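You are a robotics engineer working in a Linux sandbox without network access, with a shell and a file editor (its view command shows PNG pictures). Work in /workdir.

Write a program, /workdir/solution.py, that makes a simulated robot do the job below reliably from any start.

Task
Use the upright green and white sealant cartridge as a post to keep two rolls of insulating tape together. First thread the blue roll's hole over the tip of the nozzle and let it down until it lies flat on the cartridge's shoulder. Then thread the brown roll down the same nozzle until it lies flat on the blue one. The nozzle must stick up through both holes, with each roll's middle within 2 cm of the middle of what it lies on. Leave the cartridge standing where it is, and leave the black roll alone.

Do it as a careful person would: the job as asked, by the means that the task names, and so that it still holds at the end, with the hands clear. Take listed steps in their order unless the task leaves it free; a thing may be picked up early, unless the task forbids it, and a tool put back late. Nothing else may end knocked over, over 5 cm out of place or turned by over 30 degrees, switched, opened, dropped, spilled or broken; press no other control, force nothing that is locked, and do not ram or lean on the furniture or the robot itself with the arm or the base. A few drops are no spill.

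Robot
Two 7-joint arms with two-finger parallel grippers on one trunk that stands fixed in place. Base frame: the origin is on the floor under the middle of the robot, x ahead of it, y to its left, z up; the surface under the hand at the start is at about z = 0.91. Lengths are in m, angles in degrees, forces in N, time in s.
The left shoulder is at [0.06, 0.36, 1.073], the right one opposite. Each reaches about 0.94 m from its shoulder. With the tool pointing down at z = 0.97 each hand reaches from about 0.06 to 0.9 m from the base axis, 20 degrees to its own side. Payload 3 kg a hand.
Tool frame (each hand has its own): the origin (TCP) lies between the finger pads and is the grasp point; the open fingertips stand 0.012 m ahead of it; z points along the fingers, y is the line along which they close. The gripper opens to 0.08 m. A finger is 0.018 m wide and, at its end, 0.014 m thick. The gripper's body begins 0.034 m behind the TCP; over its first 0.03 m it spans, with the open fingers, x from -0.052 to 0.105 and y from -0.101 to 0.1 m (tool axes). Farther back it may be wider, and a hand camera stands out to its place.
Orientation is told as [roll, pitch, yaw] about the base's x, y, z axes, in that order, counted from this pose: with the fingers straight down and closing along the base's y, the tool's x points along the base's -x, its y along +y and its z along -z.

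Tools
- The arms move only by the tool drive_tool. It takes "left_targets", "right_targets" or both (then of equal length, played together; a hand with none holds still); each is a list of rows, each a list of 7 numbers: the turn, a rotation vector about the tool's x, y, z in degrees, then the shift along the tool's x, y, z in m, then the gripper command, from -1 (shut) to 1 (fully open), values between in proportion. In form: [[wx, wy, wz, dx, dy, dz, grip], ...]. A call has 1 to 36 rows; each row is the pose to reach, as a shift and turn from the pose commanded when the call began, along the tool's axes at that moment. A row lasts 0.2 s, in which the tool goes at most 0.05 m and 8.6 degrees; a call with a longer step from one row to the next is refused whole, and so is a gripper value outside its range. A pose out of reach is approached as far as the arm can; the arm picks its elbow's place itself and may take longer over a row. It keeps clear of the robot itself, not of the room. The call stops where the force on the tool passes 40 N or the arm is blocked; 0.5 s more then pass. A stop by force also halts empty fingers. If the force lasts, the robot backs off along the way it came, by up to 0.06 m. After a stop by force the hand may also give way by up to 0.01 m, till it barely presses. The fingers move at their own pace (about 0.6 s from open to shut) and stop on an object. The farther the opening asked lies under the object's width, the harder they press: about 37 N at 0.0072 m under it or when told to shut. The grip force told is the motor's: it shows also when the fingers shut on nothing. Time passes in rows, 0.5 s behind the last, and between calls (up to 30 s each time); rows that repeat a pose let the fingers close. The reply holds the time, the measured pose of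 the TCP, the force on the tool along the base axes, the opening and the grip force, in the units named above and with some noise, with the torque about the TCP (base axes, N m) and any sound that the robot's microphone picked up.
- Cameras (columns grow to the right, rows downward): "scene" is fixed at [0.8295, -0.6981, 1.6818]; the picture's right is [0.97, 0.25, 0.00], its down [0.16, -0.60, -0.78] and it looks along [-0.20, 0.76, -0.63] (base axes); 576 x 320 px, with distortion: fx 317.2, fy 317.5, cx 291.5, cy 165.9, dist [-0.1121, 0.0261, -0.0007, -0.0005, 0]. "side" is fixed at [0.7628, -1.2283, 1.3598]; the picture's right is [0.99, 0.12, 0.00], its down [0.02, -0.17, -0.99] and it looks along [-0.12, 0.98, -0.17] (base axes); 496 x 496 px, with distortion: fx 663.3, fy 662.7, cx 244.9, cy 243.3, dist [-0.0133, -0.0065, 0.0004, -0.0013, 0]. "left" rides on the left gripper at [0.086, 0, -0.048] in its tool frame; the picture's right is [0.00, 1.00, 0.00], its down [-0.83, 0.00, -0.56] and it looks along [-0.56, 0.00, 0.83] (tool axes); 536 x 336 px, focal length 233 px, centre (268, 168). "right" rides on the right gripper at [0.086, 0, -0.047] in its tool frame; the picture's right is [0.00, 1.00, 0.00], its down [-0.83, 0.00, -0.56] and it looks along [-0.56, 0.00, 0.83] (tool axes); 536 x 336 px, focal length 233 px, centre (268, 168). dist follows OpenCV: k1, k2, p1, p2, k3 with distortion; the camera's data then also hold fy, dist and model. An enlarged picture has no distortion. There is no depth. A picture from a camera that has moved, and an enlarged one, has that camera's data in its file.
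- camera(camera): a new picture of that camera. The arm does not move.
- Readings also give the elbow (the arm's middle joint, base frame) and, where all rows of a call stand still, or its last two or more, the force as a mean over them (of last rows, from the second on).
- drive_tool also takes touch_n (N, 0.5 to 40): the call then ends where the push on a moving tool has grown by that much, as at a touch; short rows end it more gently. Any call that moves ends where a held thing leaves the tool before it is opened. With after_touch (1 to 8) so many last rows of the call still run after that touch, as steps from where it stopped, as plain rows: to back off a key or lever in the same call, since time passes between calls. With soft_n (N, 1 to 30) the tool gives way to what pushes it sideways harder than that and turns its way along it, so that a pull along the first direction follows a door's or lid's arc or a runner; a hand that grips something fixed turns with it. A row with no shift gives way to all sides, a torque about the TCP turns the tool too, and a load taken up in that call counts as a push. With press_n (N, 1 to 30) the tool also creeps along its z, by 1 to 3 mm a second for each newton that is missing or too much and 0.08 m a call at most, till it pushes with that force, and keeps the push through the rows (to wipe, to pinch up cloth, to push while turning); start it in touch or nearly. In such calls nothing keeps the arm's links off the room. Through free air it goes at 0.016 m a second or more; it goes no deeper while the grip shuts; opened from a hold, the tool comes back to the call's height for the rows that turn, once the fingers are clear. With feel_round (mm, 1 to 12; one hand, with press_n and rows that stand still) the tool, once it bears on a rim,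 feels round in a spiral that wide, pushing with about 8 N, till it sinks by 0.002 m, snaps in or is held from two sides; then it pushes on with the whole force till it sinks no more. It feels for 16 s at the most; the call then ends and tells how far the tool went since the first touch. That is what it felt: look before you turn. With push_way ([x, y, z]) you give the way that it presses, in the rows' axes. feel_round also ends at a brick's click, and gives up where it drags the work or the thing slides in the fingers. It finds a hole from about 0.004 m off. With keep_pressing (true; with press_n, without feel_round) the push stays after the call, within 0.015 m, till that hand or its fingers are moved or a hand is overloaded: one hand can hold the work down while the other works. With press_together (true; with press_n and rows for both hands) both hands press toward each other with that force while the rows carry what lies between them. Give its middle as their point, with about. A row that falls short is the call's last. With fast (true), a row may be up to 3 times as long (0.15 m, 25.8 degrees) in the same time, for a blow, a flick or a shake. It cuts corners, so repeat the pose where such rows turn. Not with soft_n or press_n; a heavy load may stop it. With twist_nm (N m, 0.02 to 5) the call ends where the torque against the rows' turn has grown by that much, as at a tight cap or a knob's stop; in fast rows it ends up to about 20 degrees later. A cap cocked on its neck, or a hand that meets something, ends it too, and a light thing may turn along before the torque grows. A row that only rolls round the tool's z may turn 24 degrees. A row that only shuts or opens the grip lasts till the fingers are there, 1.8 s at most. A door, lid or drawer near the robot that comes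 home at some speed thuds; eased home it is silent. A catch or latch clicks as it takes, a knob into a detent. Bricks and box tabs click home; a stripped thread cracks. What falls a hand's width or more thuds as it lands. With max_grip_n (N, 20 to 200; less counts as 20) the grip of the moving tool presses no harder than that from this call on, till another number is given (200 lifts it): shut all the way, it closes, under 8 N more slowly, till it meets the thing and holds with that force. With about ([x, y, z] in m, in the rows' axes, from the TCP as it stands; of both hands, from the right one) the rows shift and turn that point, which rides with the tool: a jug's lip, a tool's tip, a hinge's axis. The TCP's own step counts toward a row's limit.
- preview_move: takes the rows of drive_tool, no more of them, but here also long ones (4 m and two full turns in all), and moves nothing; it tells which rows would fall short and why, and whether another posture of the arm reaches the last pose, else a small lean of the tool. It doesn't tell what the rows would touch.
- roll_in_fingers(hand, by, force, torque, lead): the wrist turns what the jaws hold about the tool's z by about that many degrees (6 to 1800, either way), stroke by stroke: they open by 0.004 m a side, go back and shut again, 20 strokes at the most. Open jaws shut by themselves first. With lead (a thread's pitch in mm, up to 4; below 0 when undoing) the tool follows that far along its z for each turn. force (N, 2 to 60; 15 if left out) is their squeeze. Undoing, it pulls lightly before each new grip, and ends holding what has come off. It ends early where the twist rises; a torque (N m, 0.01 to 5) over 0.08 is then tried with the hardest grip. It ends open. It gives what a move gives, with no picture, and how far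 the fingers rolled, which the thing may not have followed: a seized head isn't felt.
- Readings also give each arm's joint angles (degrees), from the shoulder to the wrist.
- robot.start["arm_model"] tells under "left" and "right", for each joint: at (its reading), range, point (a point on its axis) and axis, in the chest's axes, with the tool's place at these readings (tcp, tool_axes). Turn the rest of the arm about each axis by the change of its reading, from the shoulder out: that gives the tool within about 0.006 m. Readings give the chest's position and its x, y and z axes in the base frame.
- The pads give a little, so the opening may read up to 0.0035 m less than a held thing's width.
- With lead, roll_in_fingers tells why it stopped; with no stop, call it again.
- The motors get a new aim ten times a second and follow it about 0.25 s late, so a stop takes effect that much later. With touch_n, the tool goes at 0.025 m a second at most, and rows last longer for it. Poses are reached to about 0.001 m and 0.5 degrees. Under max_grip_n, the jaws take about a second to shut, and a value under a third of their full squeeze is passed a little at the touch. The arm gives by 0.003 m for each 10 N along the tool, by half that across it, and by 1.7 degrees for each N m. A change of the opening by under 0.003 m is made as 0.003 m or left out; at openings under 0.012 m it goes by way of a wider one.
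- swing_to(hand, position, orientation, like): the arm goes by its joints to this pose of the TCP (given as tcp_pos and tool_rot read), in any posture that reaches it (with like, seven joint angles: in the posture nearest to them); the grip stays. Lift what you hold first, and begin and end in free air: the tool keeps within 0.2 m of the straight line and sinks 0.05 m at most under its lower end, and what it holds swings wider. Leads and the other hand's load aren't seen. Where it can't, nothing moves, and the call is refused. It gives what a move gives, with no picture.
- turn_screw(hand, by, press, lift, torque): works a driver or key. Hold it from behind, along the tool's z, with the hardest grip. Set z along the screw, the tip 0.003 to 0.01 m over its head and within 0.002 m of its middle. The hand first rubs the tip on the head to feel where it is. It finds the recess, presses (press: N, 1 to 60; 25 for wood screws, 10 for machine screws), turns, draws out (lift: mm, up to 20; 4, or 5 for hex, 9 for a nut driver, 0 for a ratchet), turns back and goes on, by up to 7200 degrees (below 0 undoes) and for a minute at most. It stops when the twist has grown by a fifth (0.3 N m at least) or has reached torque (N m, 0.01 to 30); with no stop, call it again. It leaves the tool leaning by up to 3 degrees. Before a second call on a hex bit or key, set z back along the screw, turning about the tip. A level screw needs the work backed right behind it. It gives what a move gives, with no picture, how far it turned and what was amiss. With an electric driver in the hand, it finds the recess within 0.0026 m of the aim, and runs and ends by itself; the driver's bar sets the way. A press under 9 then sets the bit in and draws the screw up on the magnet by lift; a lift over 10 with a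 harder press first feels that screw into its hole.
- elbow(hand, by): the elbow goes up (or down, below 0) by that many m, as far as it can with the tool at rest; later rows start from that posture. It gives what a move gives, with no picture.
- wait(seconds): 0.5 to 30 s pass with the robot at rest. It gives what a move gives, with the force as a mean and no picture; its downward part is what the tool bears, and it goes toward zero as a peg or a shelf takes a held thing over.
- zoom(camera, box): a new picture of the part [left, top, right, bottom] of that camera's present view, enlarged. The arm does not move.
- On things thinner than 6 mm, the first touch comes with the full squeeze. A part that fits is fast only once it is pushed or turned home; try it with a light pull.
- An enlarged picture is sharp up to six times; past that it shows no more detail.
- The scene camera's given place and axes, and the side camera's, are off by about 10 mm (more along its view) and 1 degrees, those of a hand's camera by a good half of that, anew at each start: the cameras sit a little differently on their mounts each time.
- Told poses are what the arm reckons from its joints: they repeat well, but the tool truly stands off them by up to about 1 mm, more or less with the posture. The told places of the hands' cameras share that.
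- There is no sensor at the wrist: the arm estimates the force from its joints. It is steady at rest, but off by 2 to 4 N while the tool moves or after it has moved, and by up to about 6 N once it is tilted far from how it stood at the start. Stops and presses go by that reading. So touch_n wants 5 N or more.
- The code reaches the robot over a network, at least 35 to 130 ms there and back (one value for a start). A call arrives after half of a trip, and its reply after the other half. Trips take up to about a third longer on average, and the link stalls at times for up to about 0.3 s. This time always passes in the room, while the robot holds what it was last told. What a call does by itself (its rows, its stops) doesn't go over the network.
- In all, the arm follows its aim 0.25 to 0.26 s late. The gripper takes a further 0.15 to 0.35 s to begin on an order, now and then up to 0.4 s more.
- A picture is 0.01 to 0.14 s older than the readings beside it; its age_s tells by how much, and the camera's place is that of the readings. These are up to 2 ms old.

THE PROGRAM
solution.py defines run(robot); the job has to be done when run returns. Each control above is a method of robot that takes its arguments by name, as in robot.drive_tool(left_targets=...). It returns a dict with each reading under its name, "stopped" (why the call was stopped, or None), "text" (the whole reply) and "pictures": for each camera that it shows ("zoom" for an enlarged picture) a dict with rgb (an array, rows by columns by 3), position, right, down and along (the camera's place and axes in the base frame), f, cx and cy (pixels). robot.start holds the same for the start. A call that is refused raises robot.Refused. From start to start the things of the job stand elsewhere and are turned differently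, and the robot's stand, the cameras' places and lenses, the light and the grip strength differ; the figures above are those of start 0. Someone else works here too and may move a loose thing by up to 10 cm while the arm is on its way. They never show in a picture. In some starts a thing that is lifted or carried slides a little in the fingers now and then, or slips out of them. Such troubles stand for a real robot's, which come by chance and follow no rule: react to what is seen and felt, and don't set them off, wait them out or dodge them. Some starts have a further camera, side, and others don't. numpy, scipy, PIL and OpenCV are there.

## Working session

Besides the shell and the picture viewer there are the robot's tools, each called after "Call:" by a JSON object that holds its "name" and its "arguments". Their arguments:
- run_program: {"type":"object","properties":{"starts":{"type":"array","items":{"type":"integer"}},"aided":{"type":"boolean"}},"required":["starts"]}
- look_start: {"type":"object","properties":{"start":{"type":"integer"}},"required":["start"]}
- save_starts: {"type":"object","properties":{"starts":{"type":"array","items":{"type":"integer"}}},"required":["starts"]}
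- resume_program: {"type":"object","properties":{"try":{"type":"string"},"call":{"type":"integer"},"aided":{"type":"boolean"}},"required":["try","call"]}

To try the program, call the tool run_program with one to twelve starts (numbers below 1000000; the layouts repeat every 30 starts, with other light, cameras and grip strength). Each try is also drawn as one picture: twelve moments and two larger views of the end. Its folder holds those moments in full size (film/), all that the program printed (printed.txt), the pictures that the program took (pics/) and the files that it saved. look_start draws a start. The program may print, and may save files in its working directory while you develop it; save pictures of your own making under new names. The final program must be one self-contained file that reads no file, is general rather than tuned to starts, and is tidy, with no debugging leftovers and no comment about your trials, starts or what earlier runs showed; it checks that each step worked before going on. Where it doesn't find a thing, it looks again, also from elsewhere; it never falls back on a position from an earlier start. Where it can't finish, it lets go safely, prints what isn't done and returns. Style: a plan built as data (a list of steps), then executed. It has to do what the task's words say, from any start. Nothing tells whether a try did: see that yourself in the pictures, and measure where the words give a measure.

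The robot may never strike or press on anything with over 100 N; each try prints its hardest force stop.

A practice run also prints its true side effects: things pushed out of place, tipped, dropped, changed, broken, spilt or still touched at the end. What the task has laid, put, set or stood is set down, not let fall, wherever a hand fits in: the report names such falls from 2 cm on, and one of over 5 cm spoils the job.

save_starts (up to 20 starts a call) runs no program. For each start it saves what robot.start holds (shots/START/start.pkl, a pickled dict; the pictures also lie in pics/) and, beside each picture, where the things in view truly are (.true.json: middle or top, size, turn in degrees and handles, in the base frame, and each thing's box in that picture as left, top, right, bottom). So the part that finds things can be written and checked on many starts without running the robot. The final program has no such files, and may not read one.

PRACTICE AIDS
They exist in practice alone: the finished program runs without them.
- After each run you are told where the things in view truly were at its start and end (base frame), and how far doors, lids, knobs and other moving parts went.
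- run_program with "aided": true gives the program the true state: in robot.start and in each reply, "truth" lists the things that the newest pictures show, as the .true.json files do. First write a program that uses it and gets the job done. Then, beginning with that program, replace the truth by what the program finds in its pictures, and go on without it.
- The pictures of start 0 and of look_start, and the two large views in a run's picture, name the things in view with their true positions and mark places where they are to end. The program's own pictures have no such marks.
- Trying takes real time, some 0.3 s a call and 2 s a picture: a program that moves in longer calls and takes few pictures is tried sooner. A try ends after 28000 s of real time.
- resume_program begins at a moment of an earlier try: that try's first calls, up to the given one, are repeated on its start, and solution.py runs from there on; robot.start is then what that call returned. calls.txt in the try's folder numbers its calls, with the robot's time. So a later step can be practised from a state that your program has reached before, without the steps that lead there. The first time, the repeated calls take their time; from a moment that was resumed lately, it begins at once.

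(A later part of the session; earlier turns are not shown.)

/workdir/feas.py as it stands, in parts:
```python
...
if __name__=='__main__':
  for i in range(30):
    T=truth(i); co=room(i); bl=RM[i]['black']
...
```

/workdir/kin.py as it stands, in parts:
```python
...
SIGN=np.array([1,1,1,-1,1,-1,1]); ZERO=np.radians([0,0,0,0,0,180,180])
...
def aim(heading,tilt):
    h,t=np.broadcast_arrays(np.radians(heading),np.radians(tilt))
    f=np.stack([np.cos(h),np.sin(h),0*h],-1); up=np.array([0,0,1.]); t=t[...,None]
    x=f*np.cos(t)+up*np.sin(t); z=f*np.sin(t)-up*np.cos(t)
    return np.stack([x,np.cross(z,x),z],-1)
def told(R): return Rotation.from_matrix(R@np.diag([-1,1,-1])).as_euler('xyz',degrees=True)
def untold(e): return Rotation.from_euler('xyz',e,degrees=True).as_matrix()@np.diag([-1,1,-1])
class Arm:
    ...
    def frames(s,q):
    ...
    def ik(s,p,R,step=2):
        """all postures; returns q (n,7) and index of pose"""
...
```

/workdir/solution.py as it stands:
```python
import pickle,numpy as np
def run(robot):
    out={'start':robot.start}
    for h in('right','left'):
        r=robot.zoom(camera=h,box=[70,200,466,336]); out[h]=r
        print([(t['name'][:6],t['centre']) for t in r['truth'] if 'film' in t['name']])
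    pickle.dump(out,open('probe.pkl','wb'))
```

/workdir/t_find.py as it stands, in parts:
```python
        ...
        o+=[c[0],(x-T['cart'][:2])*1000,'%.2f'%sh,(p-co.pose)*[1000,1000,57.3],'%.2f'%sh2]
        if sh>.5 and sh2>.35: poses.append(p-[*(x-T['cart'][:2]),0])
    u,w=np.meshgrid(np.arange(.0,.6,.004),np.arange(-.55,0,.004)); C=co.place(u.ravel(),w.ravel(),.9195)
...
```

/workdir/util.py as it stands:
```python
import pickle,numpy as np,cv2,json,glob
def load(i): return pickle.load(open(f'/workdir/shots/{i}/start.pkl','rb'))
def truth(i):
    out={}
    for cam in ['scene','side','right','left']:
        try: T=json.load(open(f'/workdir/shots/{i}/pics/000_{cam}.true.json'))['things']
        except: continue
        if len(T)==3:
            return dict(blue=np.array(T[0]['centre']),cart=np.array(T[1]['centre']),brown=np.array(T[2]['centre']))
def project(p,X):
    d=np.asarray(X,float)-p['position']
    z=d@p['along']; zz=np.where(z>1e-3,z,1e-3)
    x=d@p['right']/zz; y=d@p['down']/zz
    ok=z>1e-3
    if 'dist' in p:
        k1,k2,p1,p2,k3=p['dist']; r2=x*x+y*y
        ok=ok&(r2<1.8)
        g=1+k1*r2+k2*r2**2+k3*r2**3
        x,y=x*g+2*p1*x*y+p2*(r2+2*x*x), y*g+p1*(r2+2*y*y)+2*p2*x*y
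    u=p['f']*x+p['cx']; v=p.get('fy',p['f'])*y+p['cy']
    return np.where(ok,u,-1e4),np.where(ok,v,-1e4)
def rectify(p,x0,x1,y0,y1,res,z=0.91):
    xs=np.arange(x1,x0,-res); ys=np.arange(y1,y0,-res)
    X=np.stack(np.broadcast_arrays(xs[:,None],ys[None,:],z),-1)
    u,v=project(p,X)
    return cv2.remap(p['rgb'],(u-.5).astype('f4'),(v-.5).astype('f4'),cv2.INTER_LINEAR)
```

```bash
cd /workdir; sed -i 's/if sh>.5 and sh2>.35/if sh>.45 and sh2>.35/' t_find.py; python3 t_find.py 0 40 >/dev/null 2>&1; sed -i 's/for i in range(30):/for i in range(19,30):/' feas.py; python3 feas.py
```

```text
19 cart [ 0.145 -0.193] blue [ 0.282 -0.036] brown [ 0.043 -0.197]
    r  | top  15/ 90  16/101  24/109  23/112 | dn  15/ 97  16/107  24/114 | blue -22/ 57 -10/ 55  -2/ 57 | brown  26/119  15/116  23/118
    l  | top  50/ 63  40/113  17/ 95  21/103 | dn  16/113  22/ 87  16/102 | blue -22/ 92 -20/ 89 -25/107 | brown  19/133  15/121  20/125
20 cart [ 0.469 -0.284] blue [ 0.038 -0.211] brown [ 0.109 -0.336]
    r  | top  50/ 57  49/ 59  46/ 59  44/ 61 | dn  16/ 58  22/ 60  27/ 63 | blue  29/121  17/113  17/113 | brown  29/128  29/119  23/109
    l  | top   --     --    18/ 48  16/ 56 | dn   --    15/ 47  20/ 58 | blue  17/113  17/135  19/139 | brown  29/109  29/116  23/117
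21 cart [ 0.477 -0.19 ] blue [ 0.251 -0.114] brown [ 0.206 -0.377]
    r  | top   --    49/ 47  46/ 58  44/ 59 | dn  16/ 42  22/ 58  27/ 58 | blue  16/ 91  19/102  15/106 | brown  29/108  29/100  23/ 96
    l  | top -33/ 31  19/ 56  46/ 63  44/ 65 | dn  16/ 53  22/ 62  27/ 67 | blue  16/113  16/ 93  15/119 | brown  29/ 83  29/ 93  23/ 95
22 cart [ 0.322 -0.029] blue [ 0.226 -0.141] brown [ 0.13  -0.374]
    r  | top   --     --     --     --   | dn   --     --     --   | blue   --    29/ 44  23/ 54 | brown  29/ 72  29/ 60  23/ 60
    l  | top -13/ 73   3/ 72  20/ 73  29/ 65 | dn -13/ 82   3/ 84  20/ 81 | blue  18/106  16/115  17/106 | brown  29/106  29/110  23/112
23 cart [ 0.034 -0.183] blue [ 0.389 -0.063] brown [ 0.23 -0.37]
    r  | top  26/101  26/103  19/105  16/115 | dn  16/106  22/108  19/111 | blue   --    17/ 50  16/ 59 | brown  29/ 96  21/ 90  16/110
    l  | top  20/ 81  22/131  19/118  16/125 | dn  16/ 68  16/116  18/125 | blue  -2/ 51   3/ 64   7/ 66 | brown  25/ 63  20/ 68  17/ 79
24 cart [ 0.098 -0.256] blue [ 0.093 -0.083] brown [ 0.204 -0.165]
    r  | top   --     --     --     --   | dn   --     --     --   | blue   --     --     --   | brown   --     --     --  
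    l  | top  50/ 83  49/ 83  39/ 83  20/ 84 | dn  16/ 93  22/ 91  27/ 90 | blue  18/141  19/150  15/141 | brown  17/ 99  20/ 70  16/ 63
25 cart [ 0.202 -0.099] blue [ 0.291 -0.089] brown [ 0.192 -0.326]
    r  | top  16/118  19/124  20/129  22/133 | dn  16/124  19/130  20/134 | blue  -0/ 69  16/ 84  22/ 81 | brown  29/130  29/138  23/141
    l  | top   --     --     --     --   | dn   --     --     --   | blue   --     --     --   | brown   --     --     --  
26 cart [ 0.058 -0.348] blue [ 0.352 -0.089] brown [ 0.21  -0.304]
    r  | top  50/ 95  49/ 94  46/ 94  44/ 96 | dn  16/107  16/102  25/106 | blue  21/ 57  29/ 71  23/ 73 | brown  19/102  19/111  16/111
    l  | top  50/ 94  49/100  46/104  44/108 | dn  16/101  22/106  27/110 | blue  21/ 67  18/ 81  15/ 89 | brown  18/ 89  29/ 86  23/ 88
27 cart [ 0.115 -0.203] blue [ 0.097 -0.055] brown [ 0.055 -0.34 ]
    r  | top  50/ 59  49/ 63  46/ 64  30/ 63 | dn  16/ 61  22/ 61  27/ 66 | blue -10/ 54  -2/ 77  -3/ 79 | brown  18/ 84  16/106  17/109
    l  | top  20/ 80  28/ 89  30/ 91  30/ 90 | dn  16/ 82  17/ 91  27/ 94 | blue -10/ 94  -2/ 98  -3/102 | brown  18/ 65  16/ 87  17/ 89
28 cart [ 0.275 -0.179] blue [ 0.127 -0.192] brown [ 0.053 -0.339]
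    r  | top   --     --     --     --   | dn   --     --     --   | blue  29/ 59  29/ 63  18/ 66 | brown  29/ 81  29/ 71  23/ 66
    l  | top   --     --    38/ 34  37/ 47 | dn   --    22/ 32  27/ 50 | blue  22/ 61  24/ 88  18/ 88 | brown  29/ 61  29/ 73  23/ 76
29 cart [ 0.154 -0.296] blue [ 0.037 -0.258] brown [ 0.032 -0.389]
    r  | top   --    49/ 52  46/ 58  44/ 58 | dn  16/ 48  22/ 58  27/ 59 | blue  28/ 60  29/ 64  23/ 58 | brown  16/ 65  18/ 72  19/ 71
    l  | top   --     --     --     --   | dn   --     --     --   | blue  25/ 60  29/ 59  19/ 70 | brown   --    18/ 54  16/ 58
```

```bash
cd /workdir
cat >> kin.py <<'E'
def track(A,q,p,R,n=8):
    q=np.atleast_2d(q).copy(); p0,R0=A.frames(q)[-1]
    for k in range(n+3):
        F=A.frames(q); pt,Rt=F[-1]; left=max(n-k,1)
        e=np.concatenate([p-pt,Rotation.from_matrix(R@Rt.transpose(0,2,1)).as_rotvec()],1)/left
        ax=np.stack([f[1][...,2] for f in F[:7]],1)*SIGN[:,None]*A.m[1]; o=np.stack([f[0] for f in F[:7]],1)
        J=np.concatenate([np.cross(ax,pt[:,None]-o),ax],2)
        q+=(J@np.linalg.solve(J.transpose(0,2,1)@J+1e-5*np.eye(6),e[...,None]))[...,0]
    return q
E
python3 - <<'E'
from kin import *
A=Arm('right')
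q=np.radians([26.3,22.7,3.7,106.4,67.2,44.7,71.3]); p,R=A.frames(q)[-1]
print(np.degrees(track(A,q,p+[0,.07,0],R)).round(1),[30.7, 28.5, 5.5, 98.4, 65.3, 40.7, 77.4])
q=np.radians([-6.4, -10.4, -0.7, 126.0, 0.0, 64.4, -7.1]); p,R=A.frames(q)[-1]
print(np.degrees(track(A,q,p,R@Rotation.from_rotvec([0,0,np.pi/2]).as_matrix())).round(1),[-13.1, -10.5, 5.8, 126.0, 0.9, 64.4, 82.9])
E
cat kin.py > solution.py; cat >> solution.py <<'E'
def run(robot):
    A=Arm('right'); st={'r':robot.start}
    np.set_printoptions(precision=1,suppress=True,linewidth=200)
    def go(p,h,t,pick):
        q,_=A.ik(p,aim(h,t),1); ok=(np.minimum(q-A.lo,A.hi-q)>.1).all(1)&(q[:,1]>0); q=q[ok]
        E=A.frames(q)[3][0]; k=(E@pick).argmax()
        try: st['r']=r=robot.swing_to(hand='right',position=list(p),orientation=list(told(aim(h,t))),like=list(np.degrees(q[k])))
        except robot.Refused as e: print('refused',np.degrees(q[k]),e); return
        print('want',np.degrees(q[k]),'got',r['right_joint angles'],r['right_tcp_pos'],r['right_tool_rot'],r['clock'],r['stopped'])
    def move(d,n,g=1,**k):
        R=untold(st['r']['right_tool_rot']); q=np.radians(st['r']['right_joint angles']); p=np.array(st['r']['right_tcp_pos'])+d
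        pred=track(A,q,p,R)[0]; d=R.T@np.array(d)
        st['r']=r=robot.drive_tool(right_targets=[[0,0,0,*(d*i/n),g] for i in range(1,n+1)],**k)
        print('  pred',np.degrees(pred),'got',r['right_joint angles'],(np.array(r['right_tcp_pos'])-p)*1000,r['right_tool_rot'],r['right_contact_force'],r['stopped'],r['clock'])
    go([.7,-.36,1.25],0,50,[0,0,1])
    go([.85,-.36,1.22],0,50,[0,0,1])
    move([.05,0,0],5); move([.03,0,0],5); move([.02,0,0],5); move([.008,0,0],5); move([.01,0,0],5); move([0,0,-.07],8); move([.01,0,0],4,touch_n=6); move([-.1,0,.07],8)
    go([.85,-.36,1.22],0,50,[0,1,.3])
    move([0,0,0],5); move([.05,0,0],5); move([.03,0,0],5); move([.02,0,0],5); move([0,0,-.07],8,touch_n=6); move([-.1,0,.07],8)
    go([.958,-.36,1.22],0,50,[0,-1,.3])
    move([0,0,-.07],8);move([-.1,0,.07],8)
    go([.75,-.36,1.22],0,50,[0,-1,0])
    move([0,0,-.07],8);move([0.1,0,.07],8)
E
```

```text
[[30.9 28.6  5.2 98.2 65.5 40.8 77.3]] [30.7, 28.5, 5.5, 98.4, 65.3, 40.7, 77.4]
[[-13.2 -10.5   5.8 126.    1.3  64.4  81.9]] [-13.1, -10.5, 5.8, 126.0, 0.9, 64.4, 82.9]
```

Call:
{"name": "run_program", "arguments": {"starts": [28], "aided": true}}

```text
start 28: the program ran to its end; ended at 53 s after 23 calls; force stops 0; side effects: none; picture: runs/006_start28/film.png
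truly, at the start (base frame, m): roll of insulating tape middle [0.777, 0.014, 0.919], turned 62.0 degrees; caulk cartridge middle [0.925, 0.027, 1.051], turned 83.0 degrees; roll of insulating tape middle [0.703, -0.133, 0.919], turned -119.0 degrees
truly, at the end (base frame, m): roll of insulating tape middle [0.777, 0.014, 0.919], turned 62.0 degrees; caulk cartridge middle [0.925, 0.027, 1.051], turned 83.0 degrees; roll of insulating tape middle [0.703, -0.133, 0.919], turned -119.0 degrees; blue protective film middle [0.892, -0.501, 0.915], its own corners [[0.689, -0.3, 0.914], [0.732, -0.755, 0.913], [1.09, -0.722, 0.918], [1.043, -0.241, 0.913]], 95% lying open; roll of insulating tape middle [0.887, -0.08, 0.919], turned -90.0 degrees
0. ] got [-0.6, 54.5, 1.2, 43.8, -1.3, 31.7, -179.9] [-0.4  0.4  1. ] [0.3, 50.0, -179.5] [-1.6, 0.2, 2.0] None 22.1
  pred [  -1.3   24.5    1.5   83.5   -1.1   22.  -179.7] got [-2.1, 24.6, 2.5, 83.5, -2.0, 21.9, -179.1] [ 0.3  0.  -0.5] [0.3, 50.0, -179.5] [-1.1, -0.4, -0.6] None 24.3
want [  37.7   27.   -44.9   88.    37.8   24.7 -203. ] got [34.6, 25.6, -40.7, 88.4, 33.7, 23.8, -200.8] [0.8497, -0.3599, 1.2198] [0.1, 49.9, -179.8] 26.2 None
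  pred [  34.6   25.5  -40.7   88.4   33.7   23.7 -200.9] got [34.6, 25.6, -40.7, 88.4, 33.5, 23.8, -200.7] [ 0.1 -0.2  0. ] [0.2, 49.9, -179.8] [-0.2, -0.8, 0.7] None 27.7
  pred [  26.9   36.3  -37.8   71.9   36.3   30.1 -199. ] got [26.2, 36.2, -36.9, 71.7, 35.2, 30.1, -198.4] [0.3 0.  0.1] [0.2, 49.8, -179.8] [-1.3, 0.3, 0.4] None 29.3
  pred [  21.    44.   -35.7   58.5   35.8   35.1 -195.7] got [20.8, 43.7, -35.1, 58.6, 35.3, 34.9, -195.5] [-0.4 -0.1  0.7] [0.2, 49.8, -179.8] [-0.3, 1.2, 0.4] None 30.9
  pred [  16.    50.8  -34.4   45.5   35.2   40.  -192.2] got [15.9, 50.7, -34.0, 45.6, 34.8, 39.8, -192.1] [0.1 0.7 0.1] [0.2, 49.9, -179.8] [-0.8, 0.2, 1.3] None 32.7
  pred [  18.7   49.7  -31.9   57.7   37.5   29.4 -197.1] got [19.4, 50.3, -33.6, 57.4, 39.5, 29.9, -197.9] [ 0.2 -0.4 -0.1] [0.2, 49.9, -179.8] [-0.1, -1.7, 1.0] None 36.1
  pred [  34.8   25.7  -41.    88.3   33.7   23.9 -200.8] got [34.6, 25.7, -40.8, 88.3, 33.6, 23.8, -200.7] [ 0.3  0.8 -0.7] [0.2, 49.9, -179.7] [-0.8, 0.1, 1.9] None 38.2
want [ -18.5   61.6   58.    34.5  -59.6   48.3 -166. ] got [-10.1, 53.3, 24.9, 38.3, -25.8, 41.3, -172.3] [0.9578, -0.3601, 1.2209] [0.2, 50.1, -179.8] 40.9 None
  pred [ -13.2   50.4   23.5   54.   -28.    29.1 -167.7] got [-13.1, 50.4, 23.4, 54.0, -27.9, 29.1, -167.8] [ 0.   0.1 -0.8] [0.3, 50.0, -179.8] [-0.3, 1.1, 1.9] None 43.0
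  pred [ -24.2   24.2   28.3   87.   -23.9   22.4 -165.2] got [-24.4, 24.3, 28.6, 86.9, -24.0, 22.4, -165.2] [0.4 0.1 0. ] [0.2, 50.0, -179.8] [-1.5, 0.2, 0.0] None 45.2
want [ -67.4   82.6  114.7  108.4 -108.9   74.  -136. ] got [-73.1, 67.5, 106.9, 107.5, -97.3, 60.5, -133.5] [0.7503, -0.3602, 1.2195] [0.0, 49.9, -179.9] 48.5 None
  pred [ -74.5   70.2  101.1  112.6 -104.2   56.1 -128.7] got [-74.6, 69.6, 100.9, 112.5, -103.7, 55.6, -128.7] [-0.1  0.3  0.4] [0.0, 49.9, -179.8] [0.4, 1.7, 1.0] None 50.6
  pred [ -55.1   68.4   99.    84.   -97.7   58.8 -142. ] got [-54.9, 68.9, 99.5, 83.9, -98.1, 59.5, -142.2] [ 0.3 -0.5 -0.1] [-0.1, 49.7, -179.9] [-1.9, 1.3, -0.3] None 52.8
```

```bash
cd /workdir && ls -la && cat kin.py
```

```text
total 104
drwxr-xr-x  7 agent agent  4096 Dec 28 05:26 .
drwxr-xr-x 22 root  root   4096 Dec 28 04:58 ..
-rw-r--r--  1 agent agent  2206 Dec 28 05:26 feas.py
-rw-r--r--  1 agent agent  5112 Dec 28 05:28 kin.py
-rw-r--r--  1 agent agent   926 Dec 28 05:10 mont.py
drwxr-xr-x  2 agent agent  4096 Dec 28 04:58 pics
-rw-r--r--  1 agent agent  2349 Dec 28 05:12 room0.py
-rw-r--r--  1 agent agent  1431 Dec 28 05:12 rooms0.pkl
-rw-r--r--  1 agent agent  6002 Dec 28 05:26 rooms1.pkl
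drwxr-xr-x  7 agent agent  4096 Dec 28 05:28 runs
drwxr-xr-x 42 agent agent  4096 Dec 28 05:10 shots
-rw-r--r--  1 agent agent  6794 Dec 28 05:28 solution.py
drwxr-xr-x  3 agent agent  4096 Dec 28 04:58 start0
-rw-r--r--  1 agent agent  1649 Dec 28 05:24 t_find.py
-rw-r--r--  1 agent agent  1026 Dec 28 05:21 t_mount.py
-rw-r--r--  1 agent agent   485 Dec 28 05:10 tab.py
-rw-r--r--  1 agent agent  1164 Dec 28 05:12 util.py
drwxr-xr-x  2 agent agent  4096 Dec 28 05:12 v
-rw-r--r--  1 agent agent 15648 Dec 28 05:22 vis.py
import numpy as np
from scipy.spatial.transform import Rotation
UPPER, FORE, CRANK, WRIST, TOOL = 0.316, 0.384, 0.0825, 0.088, 0.207
DH=[(0,0,0),(0,0,-90),(0,UPPER,90),(CRANK,0,90),(-CRANK,FORE,-90),(0,0,90),(WRIST,0,90)]
SIGN=np.array([1,1,1,-1,1,-1,1]); ZERO=np.radians([0,0,0,0,0,180,180])
def chain(a,b,r,n): return [(*p,r) for p in np.linspace(a,b,n)]
LINKS={
 2: chain((0,0,-.075),(0,0,.075),.06,3)+chain((0,-.08,.03),(0,-.17,0),.06,3),
 3: chain((0,0,-.10),(.02,.01,-.05),.058,2)+chain((.0825,.02,0),(.0825,.06,0),.058,2),
 4: chain((0,0,.02),(0,0,.06),.058,2)+chain((-.06,.05,.01),(-.0825,.10,0),.058,2),
 5: [(0,0,-.225,.06),(0,.04,-.18,.052)]+chain((0,.075,-.14),(0,.09,-.05),.036,4)+chain((0,.04,0),(0,.082,0),.054,2),
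 6: [(0,0,.008,.054),(.045,.02,.005,.054)]+chain((.088,.04,0),(.088,-.015,0),.052,3),
}
HAND=[(0,0,-.135,.05)]+[(0,y,-.125,.03) for y in(-.07,.07)]
HAND+=[(0,y,z,.026) for y in np.linspace(-.078,.078,7) for z in (-.092,-.064)]
HAND+=[(0,y,-.050,.0195) for y in np.linspace(-.081,.081,11)]
HAND+=[(-.041,y,z,.0135) for y in(-.007,.007) for z in(-.056,-.075)]
HAND+=[(.05,0,-.088,.016),(.095,0,-.066,.022)]
HAND+=[(0,s*y,z,r) for s in(-1,1) for y,z,r in((.047,.002,.0115),(.051,-.012,.011),(.056,-.026,.013))]
def dot(a,b): return (a*b).sum(-1,keepdims=True)
def aim(heading,tilt):
    h,t=np.broadcast_arrays(np.radians(heading),np.radians(tilt))
    f=np.stack([np.cos(h),np.sin(h),0*h],-1); up=np.array([0,0,1.]); t=t[...,None]
    x=f*np.cos(t)+up*np.sin(t); z=f*np.sin(t)-up*np.cos(t)
    return np.stack([x,np.cross(z,x),z],-1)
def told(R): return Rotation.from_matrix(R@np.diag([-1,1,-1])).as_euler('xyz',degrees=True)
def untold(e): return Rotation.from_euler('xyz',e,degrees=True).as_matrix()@np.diag([-1,1,-1])
class Arm:
    def __init__(s,name):
        s.name=name
        s.m=np.array([1,1 if name=='right' else -1,1])
        s.base=np.array([.06,-.36,1.073])
        s.lo,s.hi=np.radians([[-164,164],[-99,99],[-164,164],[6,174],[-164,164],[-33,179],[-209,119]]).T
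    def frames(s,q):
        q=np.atleast_2d(q); th=q*SIGN+ZERO
        R=np.broadcast_to(np.eye(3),(len(q),3,3)); p=np.broadcast_to(s.base,(len(q),3)); out=[]
        for i,(a,d,al) in enumerate(DH):
            x,y,z=R[...,0],R[...,1],R[...,2]
            if al: y,z=(z,-y) if al>0 else (-z,y)
            p=p+a*x+d*z
            c,sn=np.cos(th[:,i:i+1]),np.sin(th[:,i:i+1])
            R=np.stack([c*x+sn*y,c*y-sn*x,z],-1); out.append((p*s.m,R*s.m[:,None]))
        out.append(((p+TOOL*R[...,2])*s.m,R*s.m[:,None]*s.m))
        return out
    def balls(s,q):
        F=s.frames(q); C=[];Rr=[]
        for k,b in list(LINKS.items())+[(8,HAND)]:
            b=np.array(b); p,R=F[k-1]
            C.append(p[:,None]+b[:,:3]@R.transpose(0,2,1)); Rr.append(b[:,3])
        return np.concatenate(C,1),np.concatenate(Rr)
    def ik(s,p,R,step=2):
        """all postures; returns q (n,7) and index of pose"""
        p=np.atleast_2d(p)*s.m; R=R.reshape(-1,3,3)*s.m[:,None]*s.m
        q7=np.arange(s.lo[6],s.hi[6],np.radians(step))
        idx=np.repeat(np.arange(len(p)),len(q7)); t7=np.tile(q7,len(p))[:,None]+ZERO[6]
        x7,y7,z7=R[idx,:,0],R[idx,:,1],R[idx,:,2]
        x6=np.cos(t7)*x7-np.sin(t7)*y7; z6=np.sin(t7)*x7+np.cos(t7)*y7; y6=-z7
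        v=s.base-(p[idx]-TOOL*z7-WRIST*x6)
        A,B=np.hypot(UPPER,CRANK),np.hypot(FORE,CRANK)
        out=[];ii=[]
        with np.errstate(invalid='ignore',divide='ignore'):
            t4=-(np.arctan(CRANK/UPPER)+np.arctan(CRANK/FORE)+np.arccos((dot(v,v)-A*A-B*B)/(2*A*B)))
            c4,s4=np.cos(t4),np.sin(t4)
            a=CRANK-CRANK*c4-UPPER*s4; b=-FORE+CRANK*s4-UPPER*c4
            vx,vy=dot(v,x6),dot(v,y6)
            for w in(1,-1):
                t6=np.arctan2(vx,vy)+w*np.arccos(b/np.hypot(vx,vy))
                z5=np.sin(t6)*x6+np.cos(t6)*y6; x5=np.cos(t6)*x6-np.sin(t6)*y6
                t5=np.arctan2(dot(v,z6)/a,dot(v,x5)/a)
                x4=np.cos(t5)*x5+np.sin(t5)*z6
                x3=c4*x4-s4*z5; z3=s4*x4+c4*z5
                for k in(1,-1):
                    t2=k*np.arccos(z3[:,2:]); t1=np.arctan2(k*z3[:,1:2],k*z3[:,:1])
                    x2=np.hstack([np.cos(t1)*np.cos(t2),np.sin(t1)*np.cos(t2),-np.sin(t2)])
                    z2=np.hstack([-np.sin(t1),np.cos(t1),0*t1])
                    t3=np.arctan2(dot(x3,z2),dot(x3,x2))
                    q=(np.hstack([t1,t2,t3,t4,t5,t6,t7])-ZERO)*SIGN
                    q=s.lo+(q-s.lo)%(2*np.pi)
                    ok=(q<s.hi).all(1)
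                    out.append(q[ok]); ii.append(idx[ok])
        return np.concatenate(out),np.concatenate(ii)
def track(A,q,p,R,n=8):
    q=np.atleast_2d(q).copy(); p0,R0=A.frames(q)[-1]
    for k in range(n+3):
        F=A.frames(q); pt,Rt=F[-1]; left=max(n-k,1)
        e=np.concatenate([p-pt,Rotation.from_matrix(R@Rt.transpose(0,2,1)).as_rotvec()],1)/left
        ax=np.stack([f[1][...,2] for f in F[:7]],1)*SIGN[:,None]*A.m[1]; o=np.stack([f[0] for f in F[:7]],1)
        J=np.concatenate([np.cross(ax,pt[:,None]-o),ax],2)
        q+=(J@np.linalg.solve(J.transpose(0,2,1)@J+1e-5*np.eye(6),e[...,None]))[...,0]
    return q
```

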